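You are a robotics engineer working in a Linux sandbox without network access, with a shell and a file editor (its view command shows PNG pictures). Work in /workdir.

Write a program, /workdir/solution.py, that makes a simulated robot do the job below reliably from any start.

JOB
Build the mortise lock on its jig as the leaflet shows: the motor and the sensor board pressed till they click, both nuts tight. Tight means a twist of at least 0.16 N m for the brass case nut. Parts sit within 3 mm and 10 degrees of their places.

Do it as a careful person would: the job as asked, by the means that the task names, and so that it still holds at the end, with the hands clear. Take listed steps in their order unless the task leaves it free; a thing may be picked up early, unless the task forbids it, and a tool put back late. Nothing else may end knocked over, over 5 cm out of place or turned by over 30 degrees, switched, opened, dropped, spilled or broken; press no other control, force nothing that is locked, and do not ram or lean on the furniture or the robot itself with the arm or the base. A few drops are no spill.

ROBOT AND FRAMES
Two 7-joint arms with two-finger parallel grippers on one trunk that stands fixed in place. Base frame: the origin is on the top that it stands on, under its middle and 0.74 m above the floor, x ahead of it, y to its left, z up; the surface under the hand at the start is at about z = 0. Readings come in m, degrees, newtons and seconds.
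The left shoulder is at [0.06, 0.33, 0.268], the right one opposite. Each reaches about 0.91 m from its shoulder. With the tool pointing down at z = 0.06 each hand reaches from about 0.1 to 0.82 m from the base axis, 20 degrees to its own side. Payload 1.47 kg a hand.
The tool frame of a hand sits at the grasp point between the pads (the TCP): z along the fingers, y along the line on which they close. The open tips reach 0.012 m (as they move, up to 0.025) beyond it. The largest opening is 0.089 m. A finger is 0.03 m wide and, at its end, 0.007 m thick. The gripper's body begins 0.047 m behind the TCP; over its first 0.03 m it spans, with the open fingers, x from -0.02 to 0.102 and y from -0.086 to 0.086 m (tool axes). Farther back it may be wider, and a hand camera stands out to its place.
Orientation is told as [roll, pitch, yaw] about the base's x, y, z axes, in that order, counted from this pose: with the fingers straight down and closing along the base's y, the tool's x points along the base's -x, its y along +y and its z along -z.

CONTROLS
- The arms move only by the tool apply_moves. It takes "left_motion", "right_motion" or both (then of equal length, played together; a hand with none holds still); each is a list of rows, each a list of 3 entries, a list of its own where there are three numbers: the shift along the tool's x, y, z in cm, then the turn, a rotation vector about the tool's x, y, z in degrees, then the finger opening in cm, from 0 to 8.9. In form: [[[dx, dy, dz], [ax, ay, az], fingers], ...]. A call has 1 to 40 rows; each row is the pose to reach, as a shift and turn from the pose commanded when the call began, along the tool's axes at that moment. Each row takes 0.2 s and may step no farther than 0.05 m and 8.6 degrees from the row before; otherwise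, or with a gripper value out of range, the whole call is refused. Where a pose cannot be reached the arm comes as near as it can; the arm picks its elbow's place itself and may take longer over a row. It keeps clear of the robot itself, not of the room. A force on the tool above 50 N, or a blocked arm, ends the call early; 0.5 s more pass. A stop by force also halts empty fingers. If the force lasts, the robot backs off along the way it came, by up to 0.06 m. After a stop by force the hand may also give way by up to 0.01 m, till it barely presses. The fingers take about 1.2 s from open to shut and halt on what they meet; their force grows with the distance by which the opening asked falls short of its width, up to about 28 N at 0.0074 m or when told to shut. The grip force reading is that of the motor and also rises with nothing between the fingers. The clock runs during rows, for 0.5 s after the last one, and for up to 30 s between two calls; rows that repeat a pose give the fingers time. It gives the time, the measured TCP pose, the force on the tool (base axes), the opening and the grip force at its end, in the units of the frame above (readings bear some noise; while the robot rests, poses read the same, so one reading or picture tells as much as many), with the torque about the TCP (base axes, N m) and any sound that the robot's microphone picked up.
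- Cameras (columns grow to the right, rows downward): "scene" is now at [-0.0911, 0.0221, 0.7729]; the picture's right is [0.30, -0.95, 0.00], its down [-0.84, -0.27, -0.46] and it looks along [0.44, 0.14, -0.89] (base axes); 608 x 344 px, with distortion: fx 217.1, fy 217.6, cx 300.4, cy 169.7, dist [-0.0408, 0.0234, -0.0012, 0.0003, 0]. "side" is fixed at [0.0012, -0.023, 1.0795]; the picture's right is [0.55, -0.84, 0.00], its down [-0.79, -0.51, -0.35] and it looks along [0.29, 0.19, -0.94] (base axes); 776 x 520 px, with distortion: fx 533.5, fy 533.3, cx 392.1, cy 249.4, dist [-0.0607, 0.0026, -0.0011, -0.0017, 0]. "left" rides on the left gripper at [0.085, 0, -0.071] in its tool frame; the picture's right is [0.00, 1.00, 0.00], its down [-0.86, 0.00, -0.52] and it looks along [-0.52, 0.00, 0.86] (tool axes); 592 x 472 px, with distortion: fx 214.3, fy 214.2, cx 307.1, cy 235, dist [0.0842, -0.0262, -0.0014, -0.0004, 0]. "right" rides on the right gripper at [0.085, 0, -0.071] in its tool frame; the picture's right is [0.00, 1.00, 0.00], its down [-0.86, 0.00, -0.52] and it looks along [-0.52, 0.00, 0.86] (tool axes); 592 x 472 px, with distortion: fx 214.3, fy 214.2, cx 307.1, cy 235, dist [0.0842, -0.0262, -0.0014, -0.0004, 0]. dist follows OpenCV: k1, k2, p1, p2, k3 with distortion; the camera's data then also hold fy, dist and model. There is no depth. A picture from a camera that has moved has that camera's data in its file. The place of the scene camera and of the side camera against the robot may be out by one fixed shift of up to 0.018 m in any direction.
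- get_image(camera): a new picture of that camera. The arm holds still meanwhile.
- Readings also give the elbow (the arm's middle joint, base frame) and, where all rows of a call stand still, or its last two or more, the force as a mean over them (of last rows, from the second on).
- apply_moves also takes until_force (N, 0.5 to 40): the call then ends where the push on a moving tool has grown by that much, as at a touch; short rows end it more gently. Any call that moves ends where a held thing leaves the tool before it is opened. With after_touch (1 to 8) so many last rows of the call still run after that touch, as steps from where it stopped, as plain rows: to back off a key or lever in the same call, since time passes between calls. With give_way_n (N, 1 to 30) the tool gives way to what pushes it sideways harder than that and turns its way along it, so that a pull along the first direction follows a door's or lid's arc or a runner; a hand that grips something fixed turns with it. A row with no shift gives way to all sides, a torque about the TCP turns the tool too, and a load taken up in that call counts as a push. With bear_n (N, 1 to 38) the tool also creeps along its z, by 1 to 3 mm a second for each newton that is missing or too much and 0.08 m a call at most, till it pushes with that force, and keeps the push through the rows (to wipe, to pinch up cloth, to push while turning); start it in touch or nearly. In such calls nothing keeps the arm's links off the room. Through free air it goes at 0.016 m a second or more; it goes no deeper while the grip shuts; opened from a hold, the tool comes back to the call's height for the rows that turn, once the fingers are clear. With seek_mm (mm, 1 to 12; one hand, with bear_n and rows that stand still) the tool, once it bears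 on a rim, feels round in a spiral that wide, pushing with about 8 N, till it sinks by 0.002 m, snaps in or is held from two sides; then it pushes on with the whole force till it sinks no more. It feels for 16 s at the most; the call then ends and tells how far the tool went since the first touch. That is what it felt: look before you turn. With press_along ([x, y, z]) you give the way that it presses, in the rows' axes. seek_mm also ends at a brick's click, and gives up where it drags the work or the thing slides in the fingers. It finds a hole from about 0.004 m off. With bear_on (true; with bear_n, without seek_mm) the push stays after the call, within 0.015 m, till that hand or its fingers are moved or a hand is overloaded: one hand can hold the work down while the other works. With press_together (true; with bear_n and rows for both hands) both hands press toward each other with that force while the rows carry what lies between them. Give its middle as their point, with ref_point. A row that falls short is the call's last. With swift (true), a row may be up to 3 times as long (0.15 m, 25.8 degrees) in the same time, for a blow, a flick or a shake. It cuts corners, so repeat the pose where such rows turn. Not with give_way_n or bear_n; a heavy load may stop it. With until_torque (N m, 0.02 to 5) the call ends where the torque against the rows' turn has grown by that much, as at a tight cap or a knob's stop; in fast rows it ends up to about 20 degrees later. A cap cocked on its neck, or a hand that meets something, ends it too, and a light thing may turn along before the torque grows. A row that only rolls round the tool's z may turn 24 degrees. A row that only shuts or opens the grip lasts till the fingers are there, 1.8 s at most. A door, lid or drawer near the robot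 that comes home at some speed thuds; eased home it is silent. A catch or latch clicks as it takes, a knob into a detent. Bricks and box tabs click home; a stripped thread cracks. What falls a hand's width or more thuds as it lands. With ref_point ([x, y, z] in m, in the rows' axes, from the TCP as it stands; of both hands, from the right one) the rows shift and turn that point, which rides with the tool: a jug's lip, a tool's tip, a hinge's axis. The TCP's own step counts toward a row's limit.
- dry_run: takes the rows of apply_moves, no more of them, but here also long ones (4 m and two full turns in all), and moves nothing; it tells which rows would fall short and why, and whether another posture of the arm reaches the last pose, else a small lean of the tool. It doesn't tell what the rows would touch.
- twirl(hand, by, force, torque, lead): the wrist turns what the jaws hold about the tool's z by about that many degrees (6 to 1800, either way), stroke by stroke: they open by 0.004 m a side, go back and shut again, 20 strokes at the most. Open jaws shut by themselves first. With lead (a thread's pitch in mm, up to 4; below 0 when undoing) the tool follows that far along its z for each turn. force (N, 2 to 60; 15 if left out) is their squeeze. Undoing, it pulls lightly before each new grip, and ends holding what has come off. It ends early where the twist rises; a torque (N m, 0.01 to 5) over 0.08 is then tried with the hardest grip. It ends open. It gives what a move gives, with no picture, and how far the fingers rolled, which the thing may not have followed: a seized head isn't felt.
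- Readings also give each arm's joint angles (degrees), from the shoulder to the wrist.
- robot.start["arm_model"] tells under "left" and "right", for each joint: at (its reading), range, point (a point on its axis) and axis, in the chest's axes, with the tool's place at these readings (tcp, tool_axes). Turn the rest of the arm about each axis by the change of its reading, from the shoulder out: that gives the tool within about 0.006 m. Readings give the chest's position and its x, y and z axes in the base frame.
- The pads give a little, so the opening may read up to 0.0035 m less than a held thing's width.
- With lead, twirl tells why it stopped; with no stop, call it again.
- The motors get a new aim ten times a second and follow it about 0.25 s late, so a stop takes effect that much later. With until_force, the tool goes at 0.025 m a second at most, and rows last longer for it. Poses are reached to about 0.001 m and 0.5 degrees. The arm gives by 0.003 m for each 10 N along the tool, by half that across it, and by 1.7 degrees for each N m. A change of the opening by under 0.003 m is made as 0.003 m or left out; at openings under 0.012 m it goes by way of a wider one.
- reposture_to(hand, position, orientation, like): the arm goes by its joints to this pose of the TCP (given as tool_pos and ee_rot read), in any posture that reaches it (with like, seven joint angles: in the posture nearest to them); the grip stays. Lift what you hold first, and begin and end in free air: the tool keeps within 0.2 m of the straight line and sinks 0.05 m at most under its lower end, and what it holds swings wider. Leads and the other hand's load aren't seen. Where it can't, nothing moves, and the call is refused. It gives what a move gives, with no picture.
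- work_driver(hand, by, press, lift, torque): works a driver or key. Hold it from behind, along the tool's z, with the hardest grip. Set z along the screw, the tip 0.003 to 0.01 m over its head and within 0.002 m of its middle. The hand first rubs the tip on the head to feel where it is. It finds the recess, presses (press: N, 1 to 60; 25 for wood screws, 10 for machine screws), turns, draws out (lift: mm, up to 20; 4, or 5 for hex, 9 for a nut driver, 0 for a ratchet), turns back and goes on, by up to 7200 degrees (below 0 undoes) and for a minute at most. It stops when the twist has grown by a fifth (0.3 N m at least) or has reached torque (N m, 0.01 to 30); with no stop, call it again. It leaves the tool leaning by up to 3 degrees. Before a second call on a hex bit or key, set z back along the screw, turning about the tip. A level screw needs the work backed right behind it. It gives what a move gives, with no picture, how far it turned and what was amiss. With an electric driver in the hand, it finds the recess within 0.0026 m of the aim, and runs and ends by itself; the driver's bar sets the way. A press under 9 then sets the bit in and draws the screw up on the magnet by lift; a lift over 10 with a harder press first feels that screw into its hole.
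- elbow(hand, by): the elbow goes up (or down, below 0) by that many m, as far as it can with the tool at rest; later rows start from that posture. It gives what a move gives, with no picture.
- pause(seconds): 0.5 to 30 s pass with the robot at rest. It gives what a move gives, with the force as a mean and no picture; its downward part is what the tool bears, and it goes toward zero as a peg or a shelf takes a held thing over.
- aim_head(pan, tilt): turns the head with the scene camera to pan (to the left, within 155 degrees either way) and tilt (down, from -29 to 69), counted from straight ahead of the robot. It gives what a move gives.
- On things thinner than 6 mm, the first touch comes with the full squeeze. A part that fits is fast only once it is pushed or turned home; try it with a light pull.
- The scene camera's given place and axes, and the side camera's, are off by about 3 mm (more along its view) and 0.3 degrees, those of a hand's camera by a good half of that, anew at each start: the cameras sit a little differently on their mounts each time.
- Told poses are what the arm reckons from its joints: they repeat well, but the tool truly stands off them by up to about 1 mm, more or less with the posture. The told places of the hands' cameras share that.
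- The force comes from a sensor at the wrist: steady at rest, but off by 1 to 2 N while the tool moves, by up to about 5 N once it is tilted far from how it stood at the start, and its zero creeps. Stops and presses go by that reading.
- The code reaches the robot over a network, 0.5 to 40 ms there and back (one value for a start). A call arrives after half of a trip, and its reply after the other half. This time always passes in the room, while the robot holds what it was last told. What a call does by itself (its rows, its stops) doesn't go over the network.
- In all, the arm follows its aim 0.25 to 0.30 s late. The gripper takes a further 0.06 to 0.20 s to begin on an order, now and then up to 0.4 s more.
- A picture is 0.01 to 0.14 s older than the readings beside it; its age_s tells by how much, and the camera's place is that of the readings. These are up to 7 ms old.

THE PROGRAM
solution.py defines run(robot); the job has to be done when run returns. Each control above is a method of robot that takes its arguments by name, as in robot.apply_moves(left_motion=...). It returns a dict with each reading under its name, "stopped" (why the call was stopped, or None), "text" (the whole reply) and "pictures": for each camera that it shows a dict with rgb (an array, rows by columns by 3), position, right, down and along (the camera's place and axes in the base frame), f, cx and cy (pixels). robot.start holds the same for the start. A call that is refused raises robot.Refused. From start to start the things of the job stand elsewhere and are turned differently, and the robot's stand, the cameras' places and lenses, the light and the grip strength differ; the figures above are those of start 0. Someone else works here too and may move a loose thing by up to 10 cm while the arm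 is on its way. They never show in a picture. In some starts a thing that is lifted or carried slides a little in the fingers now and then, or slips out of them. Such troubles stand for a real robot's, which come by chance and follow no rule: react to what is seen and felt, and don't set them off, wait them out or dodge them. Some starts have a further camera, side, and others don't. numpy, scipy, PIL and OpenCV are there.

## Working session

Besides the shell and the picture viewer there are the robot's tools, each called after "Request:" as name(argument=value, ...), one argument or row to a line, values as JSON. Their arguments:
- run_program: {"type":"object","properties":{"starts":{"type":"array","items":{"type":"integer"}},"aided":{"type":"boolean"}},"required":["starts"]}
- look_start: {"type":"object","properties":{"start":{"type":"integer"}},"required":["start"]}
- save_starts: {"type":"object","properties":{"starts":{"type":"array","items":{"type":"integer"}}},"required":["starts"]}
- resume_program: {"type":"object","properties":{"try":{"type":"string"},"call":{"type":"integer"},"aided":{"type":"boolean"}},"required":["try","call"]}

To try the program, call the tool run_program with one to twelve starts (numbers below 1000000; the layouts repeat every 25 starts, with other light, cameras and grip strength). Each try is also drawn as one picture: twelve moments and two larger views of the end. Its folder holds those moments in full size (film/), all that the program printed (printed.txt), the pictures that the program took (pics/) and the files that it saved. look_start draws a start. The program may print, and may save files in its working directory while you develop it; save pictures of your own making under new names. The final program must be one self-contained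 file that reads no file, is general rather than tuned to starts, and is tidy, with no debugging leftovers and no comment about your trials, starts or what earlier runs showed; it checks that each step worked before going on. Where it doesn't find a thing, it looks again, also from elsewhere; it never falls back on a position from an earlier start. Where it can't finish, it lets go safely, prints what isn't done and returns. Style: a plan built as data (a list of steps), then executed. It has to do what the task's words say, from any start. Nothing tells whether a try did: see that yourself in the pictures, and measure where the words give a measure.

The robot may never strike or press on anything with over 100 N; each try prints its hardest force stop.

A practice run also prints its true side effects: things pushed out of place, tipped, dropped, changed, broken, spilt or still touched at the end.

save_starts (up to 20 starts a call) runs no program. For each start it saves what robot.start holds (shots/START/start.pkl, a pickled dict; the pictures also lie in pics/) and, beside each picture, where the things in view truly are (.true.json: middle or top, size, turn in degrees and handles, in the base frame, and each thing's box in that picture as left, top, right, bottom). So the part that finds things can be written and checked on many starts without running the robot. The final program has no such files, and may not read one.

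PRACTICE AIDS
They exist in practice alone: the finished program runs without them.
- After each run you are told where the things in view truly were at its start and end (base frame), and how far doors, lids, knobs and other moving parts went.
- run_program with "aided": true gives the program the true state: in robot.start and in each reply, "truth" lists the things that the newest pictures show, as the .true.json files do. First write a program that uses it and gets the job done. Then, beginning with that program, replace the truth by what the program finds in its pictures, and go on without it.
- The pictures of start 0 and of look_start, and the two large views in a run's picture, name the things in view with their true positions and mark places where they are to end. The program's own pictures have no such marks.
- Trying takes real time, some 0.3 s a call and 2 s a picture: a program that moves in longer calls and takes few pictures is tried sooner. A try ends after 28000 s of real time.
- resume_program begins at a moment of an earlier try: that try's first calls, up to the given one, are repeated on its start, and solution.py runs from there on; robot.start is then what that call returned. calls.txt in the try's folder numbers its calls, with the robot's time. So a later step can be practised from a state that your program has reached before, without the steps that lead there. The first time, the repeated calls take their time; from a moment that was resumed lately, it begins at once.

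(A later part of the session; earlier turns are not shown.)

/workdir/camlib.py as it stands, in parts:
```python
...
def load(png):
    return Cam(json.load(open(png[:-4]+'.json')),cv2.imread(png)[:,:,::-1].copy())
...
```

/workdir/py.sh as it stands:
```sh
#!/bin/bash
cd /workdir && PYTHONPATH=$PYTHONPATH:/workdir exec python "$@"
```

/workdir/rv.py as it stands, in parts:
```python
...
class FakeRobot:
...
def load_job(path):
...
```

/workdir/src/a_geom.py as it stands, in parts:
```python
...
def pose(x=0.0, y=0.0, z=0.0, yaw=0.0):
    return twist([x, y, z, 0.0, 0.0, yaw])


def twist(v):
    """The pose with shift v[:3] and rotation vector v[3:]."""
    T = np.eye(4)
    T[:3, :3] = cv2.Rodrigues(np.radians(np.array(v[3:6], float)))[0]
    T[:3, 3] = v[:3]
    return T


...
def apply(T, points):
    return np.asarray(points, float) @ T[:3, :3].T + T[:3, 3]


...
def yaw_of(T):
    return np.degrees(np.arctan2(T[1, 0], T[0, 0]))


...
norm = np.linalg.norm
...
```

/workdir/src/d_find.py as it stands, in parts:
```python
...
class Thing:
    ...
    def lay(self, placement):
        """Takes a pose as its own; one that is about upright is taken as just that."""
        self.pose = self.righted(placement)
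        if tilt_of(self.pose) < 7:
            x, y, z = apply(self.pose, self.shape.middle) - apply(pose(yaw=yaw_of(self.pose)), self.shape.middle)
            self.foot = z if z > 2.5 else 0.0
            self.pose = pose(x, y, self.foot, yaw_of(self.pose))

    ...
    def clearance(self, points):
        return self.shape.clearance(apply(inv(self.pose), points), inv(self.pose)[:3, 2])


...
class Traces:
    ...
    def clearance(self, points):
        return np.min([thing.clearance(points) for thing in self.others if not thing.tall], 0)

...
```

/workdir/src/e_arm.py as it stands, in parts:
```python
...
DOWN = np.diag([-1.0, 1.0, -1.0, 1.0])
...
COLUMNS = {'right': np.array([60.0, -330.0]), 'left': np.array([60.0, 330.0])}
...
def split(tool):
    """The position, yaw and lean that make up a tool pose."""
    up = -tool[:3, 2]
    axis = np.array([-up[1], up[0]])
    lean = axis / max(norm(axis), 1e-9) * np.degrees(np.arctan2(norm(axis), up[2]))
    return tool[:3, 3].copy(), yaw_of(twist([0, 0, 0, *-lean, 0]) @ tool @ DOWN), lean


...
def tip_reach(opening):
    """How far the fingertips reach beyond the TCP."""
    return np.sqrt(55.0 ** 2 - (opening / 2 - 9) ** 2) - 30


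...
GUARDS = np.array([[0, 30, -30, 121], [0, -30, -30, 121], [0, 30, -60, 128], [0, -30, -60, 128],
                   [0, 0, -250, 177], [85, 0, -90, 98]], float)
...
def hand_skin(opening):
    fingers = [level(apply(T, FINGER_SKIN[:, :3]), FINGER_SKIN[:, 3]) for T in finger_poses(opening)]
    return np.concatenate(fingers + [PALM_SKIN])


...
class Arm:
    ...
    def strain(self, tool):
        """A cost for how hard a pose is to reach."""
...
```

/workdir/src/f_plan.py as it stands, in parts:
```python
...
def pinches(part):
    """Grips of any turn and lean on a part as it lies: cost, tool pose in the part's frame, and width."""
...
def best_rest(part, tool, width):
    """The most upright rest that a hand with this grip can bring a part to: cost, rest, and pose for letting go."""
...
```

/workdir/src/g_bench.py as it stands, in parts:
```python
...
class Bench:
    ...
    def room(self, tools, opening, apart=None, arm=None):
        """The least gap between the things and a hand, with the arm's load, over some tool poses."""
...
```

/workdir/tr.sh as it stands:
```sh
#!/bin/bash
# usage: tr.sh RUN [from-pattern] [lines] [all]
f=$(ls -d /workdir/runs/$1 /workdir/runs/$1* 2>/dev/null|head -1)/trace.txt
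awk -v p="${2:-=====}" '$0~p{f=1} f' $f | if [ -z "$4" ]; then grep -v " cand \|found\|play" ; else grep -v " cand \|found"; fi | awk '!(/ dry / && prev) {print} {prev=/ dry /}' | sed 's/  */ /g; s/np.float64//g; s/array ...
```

```bash
cd /workdir && W=200 ./tr.sh 028_start29 "===== 2 dead" 70
```

```text
[404 371s] ===== 2 dead bolt 0 cpu 59
[408 378s] dry left hand would fall short: row 14, 15, 16, 17 (row 14: joint 6, 7 at its end (1 is at the shoulder); short by 0.027 m and 29.0 degrees; another posture of the arm reaches the last pose
[420 382s] way left cost 2.07 open 43.8 [254.78 390.24 27.53 -94.13 0. ] [254.78 390.24 57.53 -94.13 0. ]
[429 389s] see dead bolt m 0.70 c 0.89 [256.11 405.42 -0. 0. 175.52] d [-0. -0. -0. 0. -0. -0.] err [ 0.11 0.42 -0.35 -0.48 0. ]
[432 394s] gripped 34.0 of 33.8 [-0.2 -0.4 1.8] 26.9
[433 394s] held m 0.69 n 660 [-0.25 -0.15 -0. 0. -0. -0.4 ] err [ 0.4 0.15 -0.35 -0.08 0. ]
[439 399s] vacant 82 taken 0.00
[441 403s] laid early 0.0 [ 249.63 545.2 -0.03 0.14 -150.09] hand [257.8 531.4 28.3 -60.7 0.14]
[444 407s] ===== 2 dead bolt 1 cpu 62
[445 407s] dry left hand would fall short: row 6, 7, 8, 9, 10 (row 6: joint 6, 7 at its end (1 is at the shoulder); short by 0.008 m and 27.0 degrees; another posture of the arm reaches the last pose)
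[449 407s] way left cost 2.14 open 31.6 [ 249.05 506. 31.87 -150. 0. ] [ 249.05 506. 61.87 -150. 0. ]
[458 415s] see dead bolt m 0.75 c 0.95 [ 249.3 545.17 -0. 0. -150.26] d [ 0. -0. -0. 0. 0. 0.] err [-0.7 0.17 -0.35 -0.26 0. ]
[461 420s] gripped 22.3 of 21.6 [0.8 1.1 0.6] 28.1
[462 420s] held m 0.75 n 755 [-0.04 -0.2 -0. 0. 0. -0.14] err [-0.78 0.14 -0.26 -0.12 0. ]
[468 424s] vacant 501 taken 0.00
[470 428s] laid early -0.2 [ 250.46 564.85 -0.23 0.1 -150.12] hand [ 249.7 525.9 31.5 -150.5 0.1]
[473 432s] ===== 2 dead bolt 2 cpu 64
[474 432s] dry left hand would fall short: row 3, 4, 5, 6, 7 (row 3: joint 6, 7 at its end (1 is at the shoulder); short by 0.018 m and 30.0 degrees; another posture of the arm reaches the last pose)
[478 432s] way left cost 2.18 open 31.6 [ 249.05 526. 31.87 -150. 0. ] [ 249.05 526. 61.87 -150. 0. ]
[486 437s] see dead bolt m 0.76 c 0.95 [ 250.76 564.84 -0. 0. -150.59] d [-0. -0. -0. 0. 0. -0.01] err [-0.24 0.84 -0.35 -0.59 0. ]
[489 442s] gripped 22.3 of 21.6 [1.6 0.7 0. ] 28.3
[490 442s] held m 0.83 n 750 [ 0.09 -0.12 -0. 0. -0. -0.16] err [-0.28 0.82 -0.38 0.57 0. ]
[496 446s] vacant 498 taken 0.00
[498 450s] laid early -0.1 [ 249.84 585.27 -0.07 0.1 -150.03] hand [ 249.3 546.5 32.5 -150.1 0.1]
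[501 454s] ===== 2 dead bolt 3 cpu 67
[502 454s] dry left hand would fall short: row 2, 3, 4, 5, 6, 7 (row 2: joint 6, 7 at its end (1 is at the shoulder); short by 0.003 m and 5.0 degrees; another posture of the arm reaches the last pose
[506 454s] way left cost 2.21 open 31.6 [ 249.05 546. 31.87 -150. 0. ] [ 249.05 546. 61.87 -150. 0. ]
[514 459s] see dead bolt m 0.74 c 0.94 [ 249.75 585.19 -0. 0. -150.3 ] d [-0. 0. -0. 0. 0. 0.] err [-0.25 0.19 -0.35 -0.3 0. ]
[517 464s] gripped 22.3 of 21.6 [1. 0.4 0.5] 28.0
[518 464s] held m 0.79 n 757 [ 0.15 -0.24 -0. 0. 0. -0.25] err [-0.44 0.6 -0.37 -0.05 0. ]
[524 468s] vacant 514 taken 0.00
[526 472s] laid early 0.1 [ 249.65 604.71 0.22 0.2 -150.05] hand [ 248.8 565.5 31.7 -150.2 0.2]
[529 476s] ===== 2 dead bolt 4 cpu 70
[530 476s] dry left hand would fall short: row 2, 3, 4, 5, 6, 7 (row 2: joint 6, 7 at its end (1 is at the shoulder); short by 0.006 m and 9.0 degrees; another posture of the arm reaches the last pose
[534 476s] way left cost 2.25 open 31.6 [ 249.05 566. 31.87 -150. 0. ] [ 249.05 566. 61.87 -150. 0. ]
[542 481s] see dead bolt m 0.77 c 0.95 [ 249.57 604.98 -0. 0. -150.36] d [-0. 0. -0. 0. 0. 0.] err [-0.43 0.98 -0.35 -0.36 0. ]
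[545 486s] gripped 22.3 of 21.6 [1.2 0.6 0.4] 27.7
[546 486s] held m 0.80 n 754 [ 0.26 -0.19 -0. 0. -0. 0.07] err [-0.31 0.3 -0.38 0.57 0. ]
[552 490s] vacant 500 taken 0.00
[554 494s] laid early -0.1 [ 249.53 624.81 0. 0.3 -149.93] hand [ 248.8 585.8 32. -150.1 0.3]
[557 497s] ===== 2 dead bolt 5 cpu 73
[558 497s] dry left hand would fall short: row 2, 3, 4, 5, 6, 7 (row 2: joint 6, 7 at its end (1 is at the shoulder); short by 0.008 m and 13.0 degrees; another posture of the arm reaches the last pos
[562 497s] way left cost 2.29 open 31.6 [ 249.05 586. 31.87 -150. 0. ] [ 249.05 586. 61.87 -150. 0. ]
[570 502s] see dead bolt m 0.75 c 0.95 [ 249.69 625.33 -0. 0. -150.15] d [ 0. 0. -0. 0. 0. 0.01] err [-0.31 0.33 -0.35 -0.15 0. ]
[573 507s] gripped 22.3 of 21.6 [ 1. -0.6 0.3] 27.8
[574 507s] held m 0.80 n 755 [ 0.07 -0.07 -0. 0. -0. -0.3 ] err [-0.48 0.65 -0.31 0.14 0. ]
[580 511s] vacant 542 taken 0.00
[582 514s] laid early 0.0 [ 250.23 645.28 0.18 0.28 -149.86] hand [ 250.1 606.6 31.5 -150.1 0.28]
[585 518s] ===== 2 dead bolt 6 cpu 75
[586 518s] dry left hand would fall short: row 2, 3, 4, 5, 6, 7, 8 (row 2: joint 6, 7 at its end (1 is at the shoulder); short by 0.01 m and 18.0 degrees; another posture of the arm reaches the last p
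[590 518s] way left cost 2.33 open 31.6 [ 249.05 606. 31.87 -150. 0. ] [ 249.05 606. 61.87 -150. 0. ]
[598 523s] see dead bolt m 0.75 c 0.96 [ 250.52 645.2 -0. 0. -150.1 ] d [ 0. 0. -0. -0. 0. 0.] err [-0.48 0.2 -0.35 -0.1 0. ]
[601 528s] gripped 22.3 of 21.6 [0.6 0.8 0.2] 28.4
[602 528s] held m 0.77 n 752 [-0.14 -0.22 -0. 0. 0. -0.45] err [-0.72 -0.12 -0.37 0.35 0. ]
[608 532s] vacant 521 taken 0.00
[610 536s] laid early -0.1 [ 249.4 664.69 0.02 0.2 -150.15] hand [ 249. 625.8 31.9 -150.6 0.2]
[613 540s] ===== 2 dead bolt 7 cpu 78
[614 540s] dry left hand would fall short: row 2, 3, 4, 5, 6, 7, 8 (row 2: joint 6, 7 at its end (1 is at the shoulder); short by 0.013 m and 22.0 degrees; another posture of the arm reaches the last 
[618 540s] way left cost 2.37 open 31.6 [ 249.05 626. 31.87 -150. 0. ] [ 249.05 626. 61.87 -150. 0. ]
[626 544s] see dead bolt m 0.77 c 0.96 [ 249.71 664.88 -0. 0. -150.73] d [-0. 0. -0. 0. 0. -0.] err [-0.29 0.88 -0.35 0.27 0. ]
[629 549s] gripped 22.3 of 21.6 [0.6 0.2 0.1] 28.0
[630 549s] held m 0.80 n 756 [ 0.16 -0.04 0. 0. -0. 0.08] err [-0.26 0.25 -0.18 0.19 0. ]
[636 554s] vacant 539 taken 0.00
[638 557s] laid early -0.0 [ 249.72 684.83 0.08 0.22 -149.81] hand [ 249.3 646. 31.8 -149.6 0.22]
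[641 561s] ===== 2 dead bolt 8 cpu 81
[642 561s] dry left hand would fall short: row 2, 3, 4, 5, 6, 7, 8, 9 (row 2: joint 6, 7 at its end (1 is at the shoulder); short by 0.006 m and 11.0 degrees; another posture of the arm reaches the la
[646 561s] way left cost 2.42 open 31.6 [ 249.05 646. 31.87 -150. 0. ] [ 249.05 646. 61.87 -150. 0. ]
[654 566s] see dead bolt m 0.72 c 0.96 [ 249.76 685.61 -0. 0. -150.06] d [-0. 0. -0. 0. 0. 0.] err [-0.24 0.61 -0.35 -0.06 0. ]
[657 571s] gripped 22.3 of 21.6 [ 0.7 -0.3 -0.1] 28.1
[658 571s] held m 0.78 n 758 [ 0.02 -0.14 -0. 0. -0. -0.36] err [-0.42 0.56 -0.47 0.3 0. ]
```

```bash
cd /workdir && W=200 ./tr.sh 028_start32 "=====" 30; for s in 1 10 31 33; do echo "--- $s"; grep -c "=====" runs/028_start$s/trace.txt; grep "SETBACK\|examined\|laid\|NOTHING\|^\[.*end " runs/028_start$s/trace.txt | sed 's/  */ /g; s/np.float64//g; s/array//g' | cut -c1-130; done
```

```text
[90 97s] ===== 0 spring 0 cpu 15
[94 114s] way left cost 5.94 open 35.4 [ 166.24 329.58 29.54 -178.03 30. ] [ 166.24 329.58 59.54 -178.03 30. ]
[102 121s] see spring m 0.79 c 0.54 [152.08 328.74 -0. 0. 2.16] d [-0.02 0. -0. 0. -0. -0.06] err [ 0.08 -0.26 -0.5 -178.84 0. ]
[105 126s] gripped 0.0 of 25.4 [-0.5 -1. -0.1] 23.2
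[105 126s] note SETBACK the spring is not rightly between the fingers
[105 126s] ===== 0 spring 1 cpu 19
[121 143s] examined spring [152.08 328.74 5.5 ] worth 0.48 m 0.74 s 1.33 c 0.65 sh 0.82 su 1.00 [113.82 277.81 0.03 1.01 174.44] err [ -0.28 -0.18 -0.47 179.44 149. ] TRUE [(([114., 278., 6.]), 149)] 
[121 143s] note SETBACK there is no way to take the spring
[121 143s] ===== 0 spring 2 cpu 21
[134 157s] examined spring [113.72 277.82 5.5 ] worth 0.45 m 0.80 s 1.07 c 0.74 sh 0.60 su 0.99 [113.76 277.97 0.42 2.14 174.7 ] err [ -0.07 -0.14 -0.08 179.7 149. ] TRUE [(([114., 278., 6.]), 149)] n
[134 157s] note SETBACK there is no way to take the spring
[134 157s] ===== 0 spring 3 cpu 25
[147 172s] examined spring [113.93 277.86 5.5 ] worth 0.46 m 0.83 s 1.04 c 0.77 sh 0.60 su 0.98 [113.89 277.87 0.51 2.15 175.45] err [ 0.08 -0.08 0.01 -179.55 149. ] TRUE [(([114., 278., 6.]), 149)] n
[147 172s] note SETBACK there is no way to take the spring
[147 172s] ===== 0 spring 4 cpu 29
[160 187s] examined spring [114.08 277.92 5.5 ] worth 0.48 m 0.85 s 1.05 c 0.75 sh 0.62 su 0.98 [114.07 277.98 0.6 0.4 175.2 ] err [ 0.06 -0.06 0.1 -179.8 149. ] TRUE [(([114., 278., 6.]), 149)] next 
[160 187s] note SETBACK there is no way to take the spring
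[160 187s] ===== 0 spring 5 cpu 33
[173 202s] examined spring [114.06 277.94 5.5 ] worth 0.46 m 0.82 s 1.07 c 0.75 sh 0.62 su 0.97 [114.2 277.75 0.67 0.36 174.86] err [ 0.19 -0.28 0.17 179.86 149. ] TRUE [(([114., 278., 6.]), 149)] nex
[173 202s] note SETBACK there is no way to take the spring
[173 202s] ===== 0 spring 6 cpu 37
[186 216s] examined spring [114.19 277.72 5.5 ] worth 0.44 m 0.79 s 1.12 c 0.69 sh 0.63 su 0.97 [114.63 277.79 1. 4.47 -6.16] err [ 0.27 -0.44 0.48 -1.16 149. ] TRUE [(([114., 278., 6.]), 149)] next [
[186 216s] note SETBACK there is no way to take the spring
[186 216s] ===== 0 spring 7 cpu 41
[199 231s] examined spring [114.27 277.56 5.5 ] worth 0.42 m 0.78 s 1.08 c 0.72 sh 0.64 su 0.95 [114.38 277.64 1.01 0.77 174.48] err [ 0.39 -0.43 0.51 179.48 149. ] TRUE [(([114., 278., 6.]), 149)] ne
[199 231s] note SETBACK there is no way to take the spring
[199 231s] ===== 0 spring 8 cpu 46
[212 246s] examined spring [114.39 277.57 5.5 ] worth 0.48 m 0.83 s 1.12 c 0.79 sh 0.60 su 0.98 [113.59 277.92 0.59 3.79 175.37] err [ -0.06 -0.16 0.08 -179.63 149. ] TRUE [(([114., 278., 6.]), 149)] 
[212 246s] note SETBACK there is no way to take the spring
[212 246s] ===== 0 spring 9 cpu 50
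--- 1
21
[176 202s] note SETBACK the dead bolt is not rightly between the fingers
[192 220s] examined dead bolt [515.49 522.6 8.65] worth 0.89 m 0.76 s 1.75 c 0.98 sh 1.79 su 0.99 [479.98 587.14 0.24 0.45 -2.11] 
[203 240s] examined dead bolt [480.04 587.18 8.89] worth 0.83 m 0.74 s 1.81 c 0.98 sh 1.68 su 0.99 [480.4 587.43 0.54 0.28 -2.2 ] 
[401 442s] note SETBACK the sensor board slipped in the fingers
[417 459s] examined sensor board [304.48 -1.98 36.92] worth 0.67 m 0.74 s 1.31 c 0.75 sh 1.48 su 0.99 [ 305.03 -2.71 -0.01 0.88 -1
[685 778s] note SETBACK the nut slipped in the fingers
[701 794s] examined nut [198.37 68.61 38.8 ] worth 0.60 m 0.85 s 1.04 c 0.65 sh 1.05 su 0.97 [197.93 68.11 0.28 0.52 -74.81] err [
[824 1218s] end cpu 117 mem 417
--- 10
18
[431 453s] laid early -0.2 [158.19 107.01 -0.2 0.1 44.89] hand [158.9 105.4 32.8 119.8 14.9]
[722 1055s] end cpu 73 mem 413
--- 31
31
[112 130s] note SETBACK the spring slipped in the fingers
[127 144s] examined spring [472.34 445.04 68.38] worth 0.66 m 0.87 s 1.65 c 0.81 sh 0.82 su 0.99 [ 474.78 495.59 0.37 3.56 -164.75
[176 190s] note SETBACK the latch bolt slipped in the fingers
[192 207s] examined latch bolt [451.73 128.21 38.78] worth 0.81 m 0.80 s 1.48 c 0.86 sh 1.57 su 0.99 [ 455.14 124.57 0.43 0.76 -11
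[245 265s] note SETBACK the dead bolt slipped in the fingers
[261 282s] examined dead bolt [281.6 313.33 50.8 ] worth 0.88 m 0.77 s 1.69 c 0.96 sh 1.79 su 0.99 [ 275.49 397.36 0.53 0.81 -120.
[272 304s] examined dead bolt [275.42 397.26 9.18] worth 0.82 m 0.73 s 1.80 c 0.96 sh 1.68 su 0.99 [ 275.69 398.11 0.24 0.75 -120.
[327 374s] laid early 0.0 [294.01 411.06 0. 0.22 -90.09] hand [ 288.9 406. 33.6 -136.13 15.01]
[454 490s] note SETBACK the copper tumbler slipped in the fingers
[470 508s] examined copper tumbler [386.7 312.03 68.3 ] worth 0.81 m 0.73 s 2.23 c 0.87 sh 2.03 su 0.86 [407.61 375.24 8.38 3.22 -
[492 554s] laid early 0.4 [314.38 414.53 0.4 0.14 -89.92] hand [314.5 414. 24. -90.2 0.14]
[593 649s] note SETBACK the motor slipped in the fingers
[608 663s] examined motor [410.49 15.09 65.79] worth 0.42 m 0.66 s 1.58 c 0.87 sh 1.21 su 0.73 [ 414.22 -3.43 11.42 87.1 -124.23] 
[628 706s] laid early 0.1 [ 345.28 -104.12 6.13 35.97 -58.49] hand [ 344.1 -124.9 28. 118.62 9.12]
[643 722s] examined motor [ 342.82 -100.15 7.45] worth 0.61 m 0.69 s 1.40 c 0.85 sh 1.48 su 0.94 [ 343.5 -101.71 0.4 2.53 -46.96] 
[801 911s] see sleeve NOTHING
[813 923s] examined sleeve [304.77 352.55 10. ] worth 0.77 m 0.83 s 1.87 c 0.99 sh 1.07 su 0.99 [306.35 317.23 6.1 88.47 18.11] er
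[830 969s] laid early 0.2 [334.59 372.54 1.49 12.1 29.86] hand [342.1 359.8 30.9 119.66 17.9 ]
[845 985s] examined sleeve [333.52 374.48 10. ] worth 0.54 m 0.87 s 0.90 c 0.62 sh 1.08 su 0.87 [ 334.43 372.79 1.09 0.09 -162.01]
[1013 1460s] note SETBACK the bar slipped in the fingers
[1028 1474s] examined bar [368.69 332.56 80.4 ] worth 0.55 m 0.74 s 1.24 c 0.46 sh 1.59 su 0.89 [ 469.17 343.85 12.44 89.99 -121.8
[1039 1492s] examined bar [441.97 360.72 12.45] worth 0.68 m 0.76 s 1.78 c 0.92 sh 1.37 su 0.89 [415.17 377.59 11.67 89.38 58.07] 
[1056 1545s] laid early -0.7 [313.49 414.47 -0.61 0.19 149.91] hand [291. 427.3 63.2 -30.75 60.11]
[1071 1563s] examined bar [313.52 414.48 32. ] worth 0.23 m 0.67 s 0.17 c 0.78 sh 0.93 su 0.64 [ 313.51 414.42 -1.42 0.08 -118.16]
[1111 1620s] end cpu 261 mem 405
--- 33
20
[205 227s] see follower NOTHING
[218 240s] examined follower [141.45 231.16 9.4 ] worth 0.61 m 0.66 s 1.00 c 0.87 sh 1.86 su 0.96 [ 64.84 209.18 0.07 2.32 -12.21]
[221 244s] examined follower [ 51.72 211.63 9.54] worth 0.71 m 0.75 s 0.84 c 0.91 sh 1.91 su 0.95 [ 65. 209.35 -0.62 0.58 -12.84] 
[248 288s] laid early -0.1 [280.12 461.09 -0.12 0.16 119.97] hand [ 296.3 454.9 29.4 -150.11 14.9 ]
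[784 1166s] end cpu 94 mem 398
```

```bash
cd /workdir && grep -n "=====\|SETBACK\|examined\|laid\| way \| dry " runs/028_start29/trace.txt | awk '!(/ dry / && prev) {print} {prev=/ dry /}' | sed 's/  */ /g; s/np.float64//g; s/array//g' | cut -c1-210 | head -64; head -3 runs/028_start29/calls.txt | cut -c1-300
```

```text
126:[90 95s] ===== 0 spring 0 cpu 16
128:[94 110s] way left cost 4.39 open 20.8 [477.04 368.8 27.08 -83.94 0. ] [279.66 240.28 42.08 179.72 0. ]
152:[128 145s] ===== 1 latch bolt 0 cpu 17
153:[129 145s] way left cost 3.33 open 34.0 [466.24 159.86 30.92 95.53 0. ] [335.33 240.29 45.92 179.93 0. ]
165:[144 159s] note SETBACK the latch bolt slipped in the fingers
166:[144 159s] ===== 1 latch bolt 1 cpu 18
172:[159 174s] examined latch bolt [465.23 173.99 36.5 ] worth 0.81 m 0.78 s 1.49 c 0.82 sh 1.71 su 0.98 [ 464.89 173.13 0.25 0.91 -174.52] err [-0.04 0.24 -0.45 0.48 0. ] TRUE [(([465., 173., 9.]), 0)] next [0
173:[160 174s] way left cost 3.33 open 34.0 [466.3 159.3 30.92 95.48 0. ] [335.33 240.29 45.92 179.93 0. ]
186:[178 201s] note SETBACK the latch bolt slipped in the fingers
187:[178 201s] ===== 1 latch bolt 2 cpu 28
197:[194 218s] examined latch bolt [377.77 203.23 68.13] worth 0.58 m 0.74 s 0.84 c 0.98 sh 1.44 su 0.90 [422.9 181.53 10.45 89.99 -86.14] err [-0.39 -0.04 0.45 -0.14 90. ] TRUE [(([415., 181., 10.]), 90)] next
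198:[195 218s] way left cost 7.81 open 72.2 [ 410.55 183.95 31.78 -173.76 31.11] [ 410.55 183.95 61.78 -173.76 31.11]
206:[206 243s] dry left hand would fall short: row 2, 3, 4, 5 (row 2: joint 1, 6 at its end (1 is at the shoulder); short by 0.023 m and 7.0 degrees; another posture of the arm reaches the last pose)
213:[215 253s] laid early 0.8 [ 318.02 -25.11 5.67 24.1 -149.94] hand [ 331.4 -17.4 25.6 -150.54 35.9 ]
216:[218 257s] ===== 1 latch bolt 3 cpu 42
217:[220 258s] dry left hand would fall short: row 1, 2 (row 1: joint 1 at its end (1 is at the shoulder); short by 0.004 m and 2.0 degrees; another posture of the arm reaches the last pose)
319:[361 322s] examined latch bolt [327.72 -39.02 4. ] worth 0.72 m 0.71 s 1.49 c 0.85 sh 1.72 su 0.98 [ 317.1 -24.72 0.52 1.1 -148.05] err [-0.91 0.44 -0.19 -0.05 0. ] TRUE [(([318., -25., 9.]), 0)] next [0.39
321:[365 335s] dry left hand would fall short: row 10, 11, 12, 13, 14 (row 10: joint 1 at its end (1 is at the shoulder); short by 0.082 m and 11.0 degrees; another posture of the arm reaches the last pose)
324:[369 336s] way right cost 3.78 open 34.0 [324.5 -36.44 30.92 -58.05 0. ] [335.33 240.29 45.92 -0.07 0. ]
350:[404 371s] ===== 2 dead bolt 0 cpu 59
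352:[408 378s] dry left hand would fall short: row 14, 15, 16, 17 (row 14: joint 6, 7 at its end (1 is at the shoulder); short by 0.027 m and 29.0 degrees; another posture of the arm reaches the last pose)
362:[420 382s] way left cost 2.07 open 43.8 [254.78 390.24 27.53 -94.13 0. ] [254.78 390.24 57.53 -94.13 0. ]
379:[441 403s] laid early 0.0 [ 249.63 545.2 -0.03 0.14 -150.09] hand [257.8 531.4 28.3 -60.7 0.14]
382:[444 407s] ===== 2 dead bolt 1 cpu 62
383:[445 407s] dry left hand would fall short: row 6, 7, 8, 9, 10 (row 6: joint 6, 7 at its end (1 is at the shoulder); short by 0.008 m and 27.0 degrees; another posture of the arm reaches the last pose)
387:[449 407s] way left cost 2.14 open 31.6 [ 249.05 506. 31.87 -150. 0. ] [ 249.05 506. 61.87 -150. 0. ]
404:[470 428s] laid early -0.2 [ 250.46 564.85 -0.23 0.1 -150.12] hand [ 249.7 525.9 31.5 -150.5 0.1]
407:[473 432s] ===== 2 dead bolt 2 cpu 64
408:[474 432s] dry left hand would fall short: row 3, 4, 5, 6, 7 (row 3: joint 6, 7 at its end (1 is at the shoulder); short by 0.018 m and 30.0 degrees; another posture of the arm reaches the last pose)
412:[478 432s] way left cost 2.18 open 31.6 [ 249.05 526. 31.87 -150. 0. ] [ 249.05 526. 61.87 -150. 0. ]
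429:[498 450s] laid early -0.1 [ 249.84 585.27 -0.07 0.1 -150.03] hand [ 249.3 546.5 32.5 -150.1 0.1]
432:[501 454s] ===== 2 dead bolt 3 cpu 67
433:[502 454s] dry left hand would fall short: row 2, 3, 4, 5, 6, 7 (row 2: joint 6, 7 at its end (1 is at the shoulder); short by 0.003 m and 5.0 degrees; another posture of the arm reaches the last pose)
437:[506 454s] way left cost 2.21 open 31.6 [ 249.05 546. 31.87 -150. 0. ] [ 249.05 546. 61.87 -150. 0. ]
454:[526 472s] laid early 0.1 [ 249.65 604.71 0.22 0.2 -150.05] hand [ 248.8 565.5 31.7 -150.2 0.2]
457:[529 476s] ===== 2 dead bolt 4 cpu 70
458:[530 476s] dry left hand would fall short: row 2, 3, 4, 5, 6, 7 (row 2: joint 6, 7 at its end (1 is at the shoulder); short by 0.006 m and 9.0 degrees; another posture of the arm reaches the last pose)
462:[534 476s] way left cost 2.25 open 31.6 [ 249.05 566. 31.87 -150. 0. ] [ 249.05 566. 61.87 -150. 0. ]
479:[554 494s] laid early -0.1 [ 249.53 624.81 0. 0.3 -149.93] hand [ 248.8 585.8 32. -150.1 0.3]
482:[557 497s] ===== 2 dead bolt 5 cpu 73
483:[558 497s] dry left hand would fall short: row 2, 3, 4, 5, 6, 7 (row 2: joint 6, 7 at its end (1 is at the shoulder); short by 0.008 m and 13.0 degrees; another posture of the arm reaches the last pose)
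487:[562 497s] way left cost 2.29 open 31.6 [ 249.05 586. 31.87 -150. 0. ] [ 249.05 586. 61.87 -150. 0. ]
504:[582 514s] laid early 0.0 [ 250.23 645.28 0.18 0.28 -149.86] hand [ 250.1 606.6 31.5 -150.1 0.28]
507:[585 518s] ===== 2 dead bolt 6 cpu 75
508:[586 518s] dry left hand would fall short: row 2, 3, 4, 5, 6, 7, 8 (row 2: joint 6, 7 at its end (1 is at the shoulder); short by 0.01 m and 18.0 degrees; another posture of the arm reaches the last pose)
512:[590 518s] way left cost 2.33 open 31.6 [ 249.05 606. 31.87 -150. 0. ] [ 249.05 606. 61.87 -150. 0. ]
529:[610 536s] laid early -0.1 [ 249.4 664.69 0.02 0.2 -150.15] hand [ 249. 625.8 31.9 -150.6 0.2]
532:[613 540s] ===== 2 dead bolt 7 cpu 78
533:[614 540s] dry left hand would fall short: row 2, 3, 4, 5, 6, 7, 8 (row 2: joint 6, 7 at its end (1 is at the shoulder); short by 0.013 m and 22.0 degrees; another posture of the arm reaches the last pose)
537:[618 540s] way left cost 2.37 open 31.6 [ 249.05 626. 31.87 -150. 0. ] [ 249.05 626. 61.87 -150. 0. ]
554:[638 557s] laid early -0.0 [ 249.72 684.83 0.08 0.22 -149.81] hand [ 249.3 646. 31.8 -149.6 0.22]
557:[641 561s] ===== 2 dead bolt 8 cpu 81
558:[642 561s] dry left hand would fall short: row 2, 3, 4, 5, 6, 7, 8, 9 (row 2: joint 6, 7 at its end (1 is at the shoulder); short by 0.006 m and 11.0 degrees; another posture of the arm reaches the last pos
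562:[646 561s] way left cost 2.42 open 31.6 [ 249.05 646. 31.87 -150. 0. ] [ 249.05 646. 61.87 -150. 0. ]
579:[666 578s] laid early 0.0 [ 250.01 705.38 -0.06 0.1 -150.2 ] hand [ 249.1 666.5 31.8 -150.9 0.1]
582:[669 582s] ===== 2 dead bolt 9 cpu 83
583:[670 582s] dry left hand would fall short: row 2, 3, 4, 5, 6, 7, 8, 9 (row 2: joint 6, 7 at its end (1 is at the shoulder); short by 0.017 m and 29.0 degrees; another posture of the arm reaches the last pos
587:[674 582s] way left cost 2.46 open 31.6 [ 249.05 666. 31.87 -150. 0. ] [ 249.05 666. 61.87 -150. 0. ]
604:[694 600s] laid early -0.2 [ 250.16 704.48 -0.23 0.1 -150.15] hand [ 249.5 665.6 32.1 -150.1 0.1]
607:[697 603s] ===== 2 dead bolt 10 cpu 86
608:[698 603s] dry left hand would fall short: row 2, 3, 4, 5, 6, 7, 8, 9 (row 2: joint 6, 7 at its end (1 is at the shoulder); short by 0.017 m and 29.0 degrees; another posture of the arm reaches the last pos
612:[702 603s] way left cost 2.46 open 31.6 [ 249.05 666. 31.87 -150. 0. ] [ 249.05 666. 61.87 -150. 0. ]
629:[722 621s] laid early 0.0 [ 249.96 705.02 0.28 0.42 -150.16] hand [ 249.4 665.9 32.5 -150.7 0.42]
632:[725 625s] ===== 2 dead bolt 11 cpu 89
1 1.0 s apply_moves
2 1.9 s apply_moves
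3 5.7 s apply_moves
```

```bash
cd /workdir && ./py.sh - <<'E'
from rv import *
for f in sorted(glob.glob('runs/028_start29/state_*.pkl'))[:16]:
    st=pickle.load(open(f,'rb'))
    a=st['arms'][1];print(f[-8:-4],st['index'],a['reply']['left_joint angles'],a['reply']['left_elbow'],split(a['tool'])[0].round(0),round(split(a['tool'])[1]),split(a['tool'])[2].round(0))
m=FakeRobot().start['arm_model']['left'];print(m)
E
```

```text
0090 0 [-60.2, -31.0, -3.1, 133.6, -1.8, 77.3, 2.7] [0.0051, 0.2389, 0.546] [199. 620. 300.] -115 [0. 0.]
0128 1 [60.5, -67.3, -48.0, 181.1, -48.5, 66.8, 60.6] [-0.033, 0.5728, 0.4128] [215. 241.  78.] 179 [ 0. -0.]
0144 1 [144.7, -21.3, -122.5, 133.4, -29.5, 38.5, -40.5] [0.1941, 0.3709, 0.5311] [467. 160.  58.] 95 [ 0. -0.]
0178 1 [147.3, 14.4, -122.8, 150.9, 19.7, 38.3, -41.8] [0.046, 0.2687, 0.559] [387. 193.  91.] 130 [-0. -0.]
0218 1 [174.0, -78.9, -102.7, 84.5, 138.9, -71.3, -84.1] [0.3529, 0.3091, 0.3131] [351.  -6.  57.] -151 [-18.  31.]
0404 2 [43.9, -43.8, -68.5, 110.8, 140.0, -89.0, -131.6] [-0.0421, 0.4961, 0.493] [200. 620. 299.] -115 [-0.  0.]
0444 2 [73.4, -23.6, -106.2, 139.3, 142.9, -39.8, -64.8] [0.0711, 0.4702, 0.5309] [258. 531.  60.] -61 [ 0. -0.]
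0473 2 [66.4, -27.4, -97.6, 142.3, 137.3, -42.4, -148.4] [0.051, 0.48, 0.525] [249. 526.  63.] -150 [ 0. -0.]
0501 2 [65.8, -30.9, -99.0, 139.8, 134.1, -44.9, -148.7] [0.043, 0.4949, 0.515] [249. 546.  64.] -150 [ 0. -0.]
0529 2 [66.1, -35.0, -100.4, 137.1, 130.2, -47.9, -148.4] [0.0361, 0.5118, 0.5029] [249. 566.  63.] -150 [0. 0.]
0557 2 [67.4, -36.7, -103.8, 133.2, 130.1, -49.4, -151.9] [0.036, 0.5211, 0.495] [249. 586.  63.] -150 [-0.  0.]
0585 2 [67.0, -40.4, -104.0, 130.3, 127.0, -52.2, -152.3] [0.0291, 0.5341, 0.4829] [250. 606.  64.] -150 [ 0. -0.]
0613 2 [67.5, -43.4, -105.3, 126.4, 125.5, -54.8, -154.9] [0.0261, 0.5449, 0.4709] [250. 626.  64.] -151 [0. 0.]
0641 2 [68.6, -45.6, -107.5, 122.1, 125.2, -56.4, -157.3] [0.0262, 0.5529, 0.462] [249. 646.  62.] -150 [-0.  0.]
0669 2 [68.4, -49.0, -107.4, 118.2, 123.3, -59.4, -160.1] [0.021, 0.564, 0.448] [249. 666.  64.] -151 [-0. -0.]
0697 2 [68.5, -49.2, -107.2, 118.2, 123.1, -59.7, -159.1] [0.022, 0.5638, 0.448] [249. 666.  64.] -150 [-0.  0.]
{'at': [-27.5, -15.55, 5.84, 120.47, 1.61, 75.0, 157.49], 'range': [[-175.0, 175.0], [-116.0, 118.0], [-175.0, 175.0], [-3.0, 181.0], [-175.0, 175.0], [-95.0, 178.0], [-175.0, 175.0]], 'point': [[0.06, 0.33, 0.0], [0.06, 0.33, 0.0], [-0.0097, 0.2937, 0.2823], [0.0374, 0.3122, 0.2963], [0.3629, 0.4433, 0.2826], [0.3629, 0.4433, 0.2826], [0.4333, 0.4721, 0.1856]], 'axis': [[0.0, 0.0, -1.0], [-0.4617, 0.887, 0.0], [0.2378, 0.1238, -0.9634], [-0.3724, 0.9277, 0.0273], [-0.8938, -0.3664, 0.2587], [-0.3792, 0.9253, 0.0002], [-0.0002, -0.0003, 1.0]], 'slides': [False, False, False, False, False, False, False], 'tcp': [0.4333, 0.4722, 0.0358], 'tool_axes': [[-1.0, 0.0039, -0.0002], [0.0039, 1.0, 0.0003], [0.0002, 0.0003, -1.0]]}
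```

```bash
cd /workdir && ./py.sh - <<'E'
from rv import *
for r in sorted(glob.glob('runs/02[58]_start*')):
    for k,s in ((1,'left'),(0,'right')):
        J=np.array([pickle.load(open(f,'rb'))['arms'][k]['reply'][s+'_joint angles'] for f in sorted(glob.glob(r+'/state_*.pkl'))])
        keep=np.r_[True,np.abs(np.diff(J,axis=0)).max(1)>1]
        print(r[5:],s[0],' '.join(f'{j[2]:.0f}/{j[4]:.0f}/{j[5]:.0f}' for j in J[keep][:18]))
E
grep -n "reposture" -r exp/*.py | head -5; grep -c "another posture" runs/02[58]_*/trace.txt
```

```text
025_start1 l -9/-5/77 -48/-49/67 -26/-23/42 -46/-17/32 -12/-9/36 -22/-18/39 15/13/40 16/14/41 15/13/43 6/1/35 22/8/34 11/5/35 -13/-7/78 27/22/42 -12/-7/37 -10/-9/43 -8/-3/24 -4/2/148
025_start1 r 35/-20/52 3/3/72 -27/13/43 -10/-7/73
025_start10 l -4/-2/77 -2/0/40 -8/5/29 -22/10/53 3/-1/53 -23/10/53 2/-1/53 -23/10/53 2/-1/52 -13/-7/78 12/-5/53 -14/6/54 9/-4/53 -15/6/53 9/-4/53 -15/6/53
025_start10 r 9/-5/50 -6/-4/73 0/0/40 11/7/73
025_start11 l -18/-10/78 -48/-49/67 -45/-11/35 -22/10/38 13/9/36 -40/-20/36 5/4/42 4/3/41 3/3/42 -2/-0/34 -37/-24/83 -23/-9/34 -32/-12/35 1/1/38 -2/-2/38 -3/-2/36 -3/-3/44 -33/-12/37
025_start11 r 25/-14/50 -3/-2/73 27/-10/41 -4/-3/73
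025_start25 l -17/-9/78 -49/-49/67 -139/9/34 -108/8/35 -113/43/44 -114/61/68 -114/62/70 -116/61/71 -30/12/28 -13/-7/78 25/6/35 -23/-13/79 21/10/36 40/32/44 -54/-47/52 -117/46/49 -44/-38/52 -34/-12/37
025_start25 r 31/-18/51 0/0/72 20/-5/34 1/1/72 16/-5/46 -36/14/42 -9/3/40 -18/-12/74
025_start27 l -16/-9/78 -49/-50/68 -81/-49/62 -58/-54/59 -78/-14/35 -30/-15/31 25/12/35 11/10/40 12/10/42 11/10/43 -1/0/35 -36/-23/83 9/1/36 4/4/38 -0/-0/39 -16/-10/37 -17/-9/78 -45/-11/37
025_start27 r 13/-7/50 -14/-10/73 1/-1/40 -6/-4/72 24/-16/53 -4/-3/72
025_start30 l -10/-5/78 -35/-23/39 -50/-50/69 -43/-42/70 -61/-32/51 -12/-11/40 1/-0/35 9/4/34 -2/-2/42 -3/-3/41 -11/1/29 20/18/44 19/5/35 16/5/34 8/3/35 23/18/40 17/14/40 -34/-21/38
025_start30 r 13/-7/50 -13/-9/73 4/-3/51 -10/-7/73
028_start1 l -7/-4/77 -50/-50/68 -20/-18/41 -17/12/36 13/9/36 -25/-20/40 12/11/40 14/13/41 14/13/43 13/-2/33 5/1/35 20/7/34 11/5/35 -14/-7/78 -9/-8/39 -38/-24/39 -20/-17/45 -25/-13/33
028_start1 r 36/-21/52 4/3/72 -21/10/42 -10/-7/73
028_start10 l -5/-3/77 -51/-51/69 -57/-53/58 -70/-62/63 -39/-20/36 1/1/40 17/15/42 17/15/43 18/5/35 -2/-1/34 40/14/50 -35/-16/36 -7/-6/39 -2/-2/39 -1/-0/36 -5/-5/44 -35/-13/36 -33/-19/39
028_start10 r 9/-5/50 -5/-3/73
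028_start29 l -3/-2/77 -48/-48/67 -122/-30/38 -123/20/38 -103/139/-71 -68/140/-89 -106/143/-40 -98/137/-42 -99/134/-45 -100/130/-48 -104/130/-49 -104/127/-52 -105/126/-55 -108/125/-56 -107/123/-59
028_start29 r 34/-20/52 3/2/72 20/-17/62 -7/-5/73
028_start31 l -16/-9/78 -18/2/38 -49/-49/68 -107/-52/52 -124/51/56 -123/49/50 -119/50/50 -105/52/70 -113/44/46 -114/63/69 -115/62/70 -137/22/40 -138/29/33 -116/60/71 -111/30/39 -130/-37/50 -102/-52/59 -164/9/78
028_start31 r 19/-10/50 -9/-6/73 30/20/33 36/-15/41 -3/-2/72 8/-5/50 -17/-11/74
028_start32 l -10/-5/78 20/9/55 -8/-7/47 22/19/49 -16/-14/48 15/14/48 -16/-14/48 15/14/48 -17/-15/48 15/13/48 -17/-15/48 16/14/48 -16/-14/48 16/14/48 -18/-15/48 16/14/48
028_start32 r 13/-7/50 -13/-9/73
028_start33 l -16/-8/78 -50/-50/68 -60/-55/60 -77/-12/35 -18/-6/55 -84/-62/86 32/15/36 16/14/41 17/15/42 17/15/43 -5/-3/77 28/12/36 25/20/40 16/13/40 8/4/36 -10/-5/78 -19/-14/41 -33/-18/38
028_start33 r 25/-14/51 -4/-3/72 30/-18/46 12/-4/40 -10/-6/73 22/-14/53 -5/-3/72
exp/roll.py:21:            L.read(robot.reposture_to(hand='left',position=(goal[:3,3]/1000).tolist(),orientation=e.tolist(),like=j.tolist()));L.aim=goal;show('repost');print(untwist(inv(goal)@L.tool))
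runs/025_start1/trace.txt:1
runs/025_start10/trace.txt:0
runs/025_start11/trace.txt:0
runs/025_start25/trace.txt:3
runs/025_start27/trace.txt:2
runs/025_start30/trace.txt:0
runs/028_start1/trace.txt:1
runs/028_start10/trace.txt:0
runs/028_start29/trace.txt:156
runs/028_start31/trace.txt:2
runs/028_start32/trace.txt:0
runs/028_start33/trace.txt:4
```

```bash
cd /workdir && sed -n 12,24p exp/roll.py | cut -c1-250; ./py.sh - <<'E'
from rv import *
job,step=load_job('runs/028_start32/state_0121.pkl')
part=next(t for t in job.things if t.name=='spring')
part.lay(pose(114,278,0,174.5));job.misses=[]
P=pinches(part);print(len(P))
rows=[]
for cost,tool,width in P:
    T=part.pose@tool
    g=(cdist(list(COLUMNS.values()),apply(T,GUARDS[:,:3])[:,:2])-GUARDS[:,3]).min()
    rows.append((g,cost,width,*split(T)[0],split(T)[1],norm(split(T)[2]),job.room([T@pose(z=-2)],width+5,part),best_rest(part,tool,width)[0],job.arms[0].strain(T),job.arms[1].strain(T)))
rows=np.array(rows);print(rows[np.argsort(-rows[:,0])[:14]])
E
```

```text
        poses=L.route(L.aim,T(goal),40,step)
        print(robot.dry_run(**L.rows(poses))['text'][:150])
        try: L.play(poses+poses[-1:]);show(f'roll {step} to {goal}')
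        except Exception as e: print('EXC',e);show('')
        L.lift_elbow();show('lifted')
    for goal in (T(40,490,14,220),T(300),T(180,300,40),T(20,400,-40)):
        j=np.array(L.reply['left_joint angles']);j[[2,4]]=0;j[6]=L.wrist(goal)-180;j[0]=-L.polar(goal[:3,3])[1]
        e=Rotation.from_matrix((goal@DOWN)[:3,:3]).as_euler('xyz',degrees=True)
        try:
            L.read(robot.reposture_to(hand='left',position=(goal[:3,3]/1000).tolist(),orientation=e.tolist(),like=j.tolist()));L.aim=goal;show('repost');print(untwist(inv(goal)@L.tool))
        except Exception as e: print('EXC',e)
650
[[-10.78   4.7   27.25 128.47 272.59  25.97 -20.5   60.     2.03   1.37    inf    inf]
 [-10.78   4.7   27.25 128.47 272.59  25.97 159.5   60.   -22.7    1.37    inf    inf]
 [-14.86   4.19  27.25 121.36 272.75  28.69 -35.5   45.     2.75   1.8     inf    inf]
 [-14.86   4.19  27.25 121.36 272.75  28.69 144.5   45.    -0.33   1.8     inf    inf]
 [-16.66   4.14  25.4  132.21 276.25  27.61  -5.5   60.     0.25   0.52    inf    inf]
 [-16.66   4.14  25.4  132.21 276.25  27.61 174.5   60.   -29.42   0.52    inf    inf]
 [-17.76   4.45  27.2  121.92 275.01  27.71 159.5   60.   -20.95   2.68    inf    inf]
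 [-17.76   4.45  27.2  121.92 275.01  27.71 -20.5   60.    -2.34   2.34    inf    inf]
 [-18.8    3.88  10.5  111.56 252.61  26.   -95.5   60.   -21.16   2.4     inf    inf]
 [-18.8    3.88  10.5  111.56 252.61  26.    84.5   60.   -22.67   2.72    inf    inf]
 [-19.31   3.28  25.4  129.54 276.5   26.06  -5.5   60.    -1.85   0.52    inf    inf]
 [-19.31   3.28  25.4  129.54 276.5   26.06 174.5   60.   -26.75   0.52    inf    inf]
 [-19.41   3.26  25.4  129.44 276.51  26.   174.5   60.   -26.65   0.52    inf    inf]
 [-19.41   3.26  25.4  129.44 276.51  26.    -5.5   60.    -1.91   0.52    inf    inf]]
```

```bash
cd /workdir && cat > tmp/gap.py <<'E'
from rv import *
from scipy.optimize import differential_evolution
import sys
job,step=load_job('runs/022_start9/state_0106.pkl')
part=next(t for t in job.things if t.name=='spring');part.lay(pose(612,433,0,12))
leaf=next(t for t in job.things if t.name=='leaflet');cart=next(t for t in job.things if t.name=='large carton')
print(leaf.pose[:3,3],yaw_of(leaf.pose),cart.pose[:3,3],yaw_of(cart.pose))
hand=hand_skin(15);hand=hand[(hand[:,2]<-12)];print(len(hand))
C=np.array([612,433,5.5]);ax=part.pose[:3,1]
def tool(x):
    mis,lean,aside,shift,flip=x
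    return pose(*C)@pose(yaw=12+90+mis)@twist([0,0,0,aside,0,0])@twist([0,0,0,0,lean,0])@pose(yaw=180*(flip>0))@DOWN@pose(shift,0,1.5-tip_reach(11))
def gap(x):
    P=apply(tool(x),hand[:,:3])
    return min((leaf.clearance(P)-hand[:,3]).min(),(cart.clearance(P)-hand[:,3]).min())
for A in (0,10,15,20,25,30,35,40):
    r=differential_evolution(lambda x:-gap(x),[(-35,35),(-40,40),(-A-.01,A+.01),(-18,18),(-1,1)],maxiter=25,popsize=12,seed=1,polish=False)
    print(A,round(-r.fun,1),r.x,split(tool(r.x)),flush=True)
E
timeout 500 ./py.sh tmp/gap.py
```

```text
[624.29 182.9    0.  ] -88.25302565905811 [643.62 599.05   0.  ] -91.9431044889171
1180
0 -10.5 [-13.54  -1.49   0.    14.26   0.  ] (array([612.37, 446.64,  29.25]), np.float64(-91.54213623513444), array([ 1.49, -0.04]))
10 -5.3 [-30.51   2.34  -9.85   6.39  -0.99] (array([606.44, 429.13,  28.78]), np.float64(71.28797277031434), array([-5.35, -8.59]))
15 -4.2 [-31.28  -1.44 -13.27   1.04  -0.73] (array([606.4 , 433.23,  28.23]), np.float64(70.89044437662439), array([ -3., -13.]))
20 -3.3 [-33.27  -9.18 -19.18  -8.31  -0.33] (array([606.15, 440.08,  28.56]), np.float64(70.27975684851181), array([  1.81, -21.11]))
25 -3.4 [-33.7   -8.56 -18.41  -7.62  -0.13] (array([606.38, 439.6 ,  28.52]), np.float64(69.69131963617087), array([  1.34, -20.19]))
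30 -2.2 [-29.68 -18.95 -28.09  16.31   0.9 ] (array([602.08, 444.38,  29.69]), np.float64(-102.89867948083352), array([ 10.57, -31.73]))
35 0.0 [-27.14 -19.8  -33.21  17.73   0.16] (array([599.47, 445.46,  28.94]), np.float64(-99.17586153887335), array([ 11.88, -36.18]))
40 4.8 [ -5.11   2.   -39.32  -2.42   0.67] (array([597.44, 429.63,  23.65]), np.float64(-83.82232585605033), array([  2.57, -39.28]))
```

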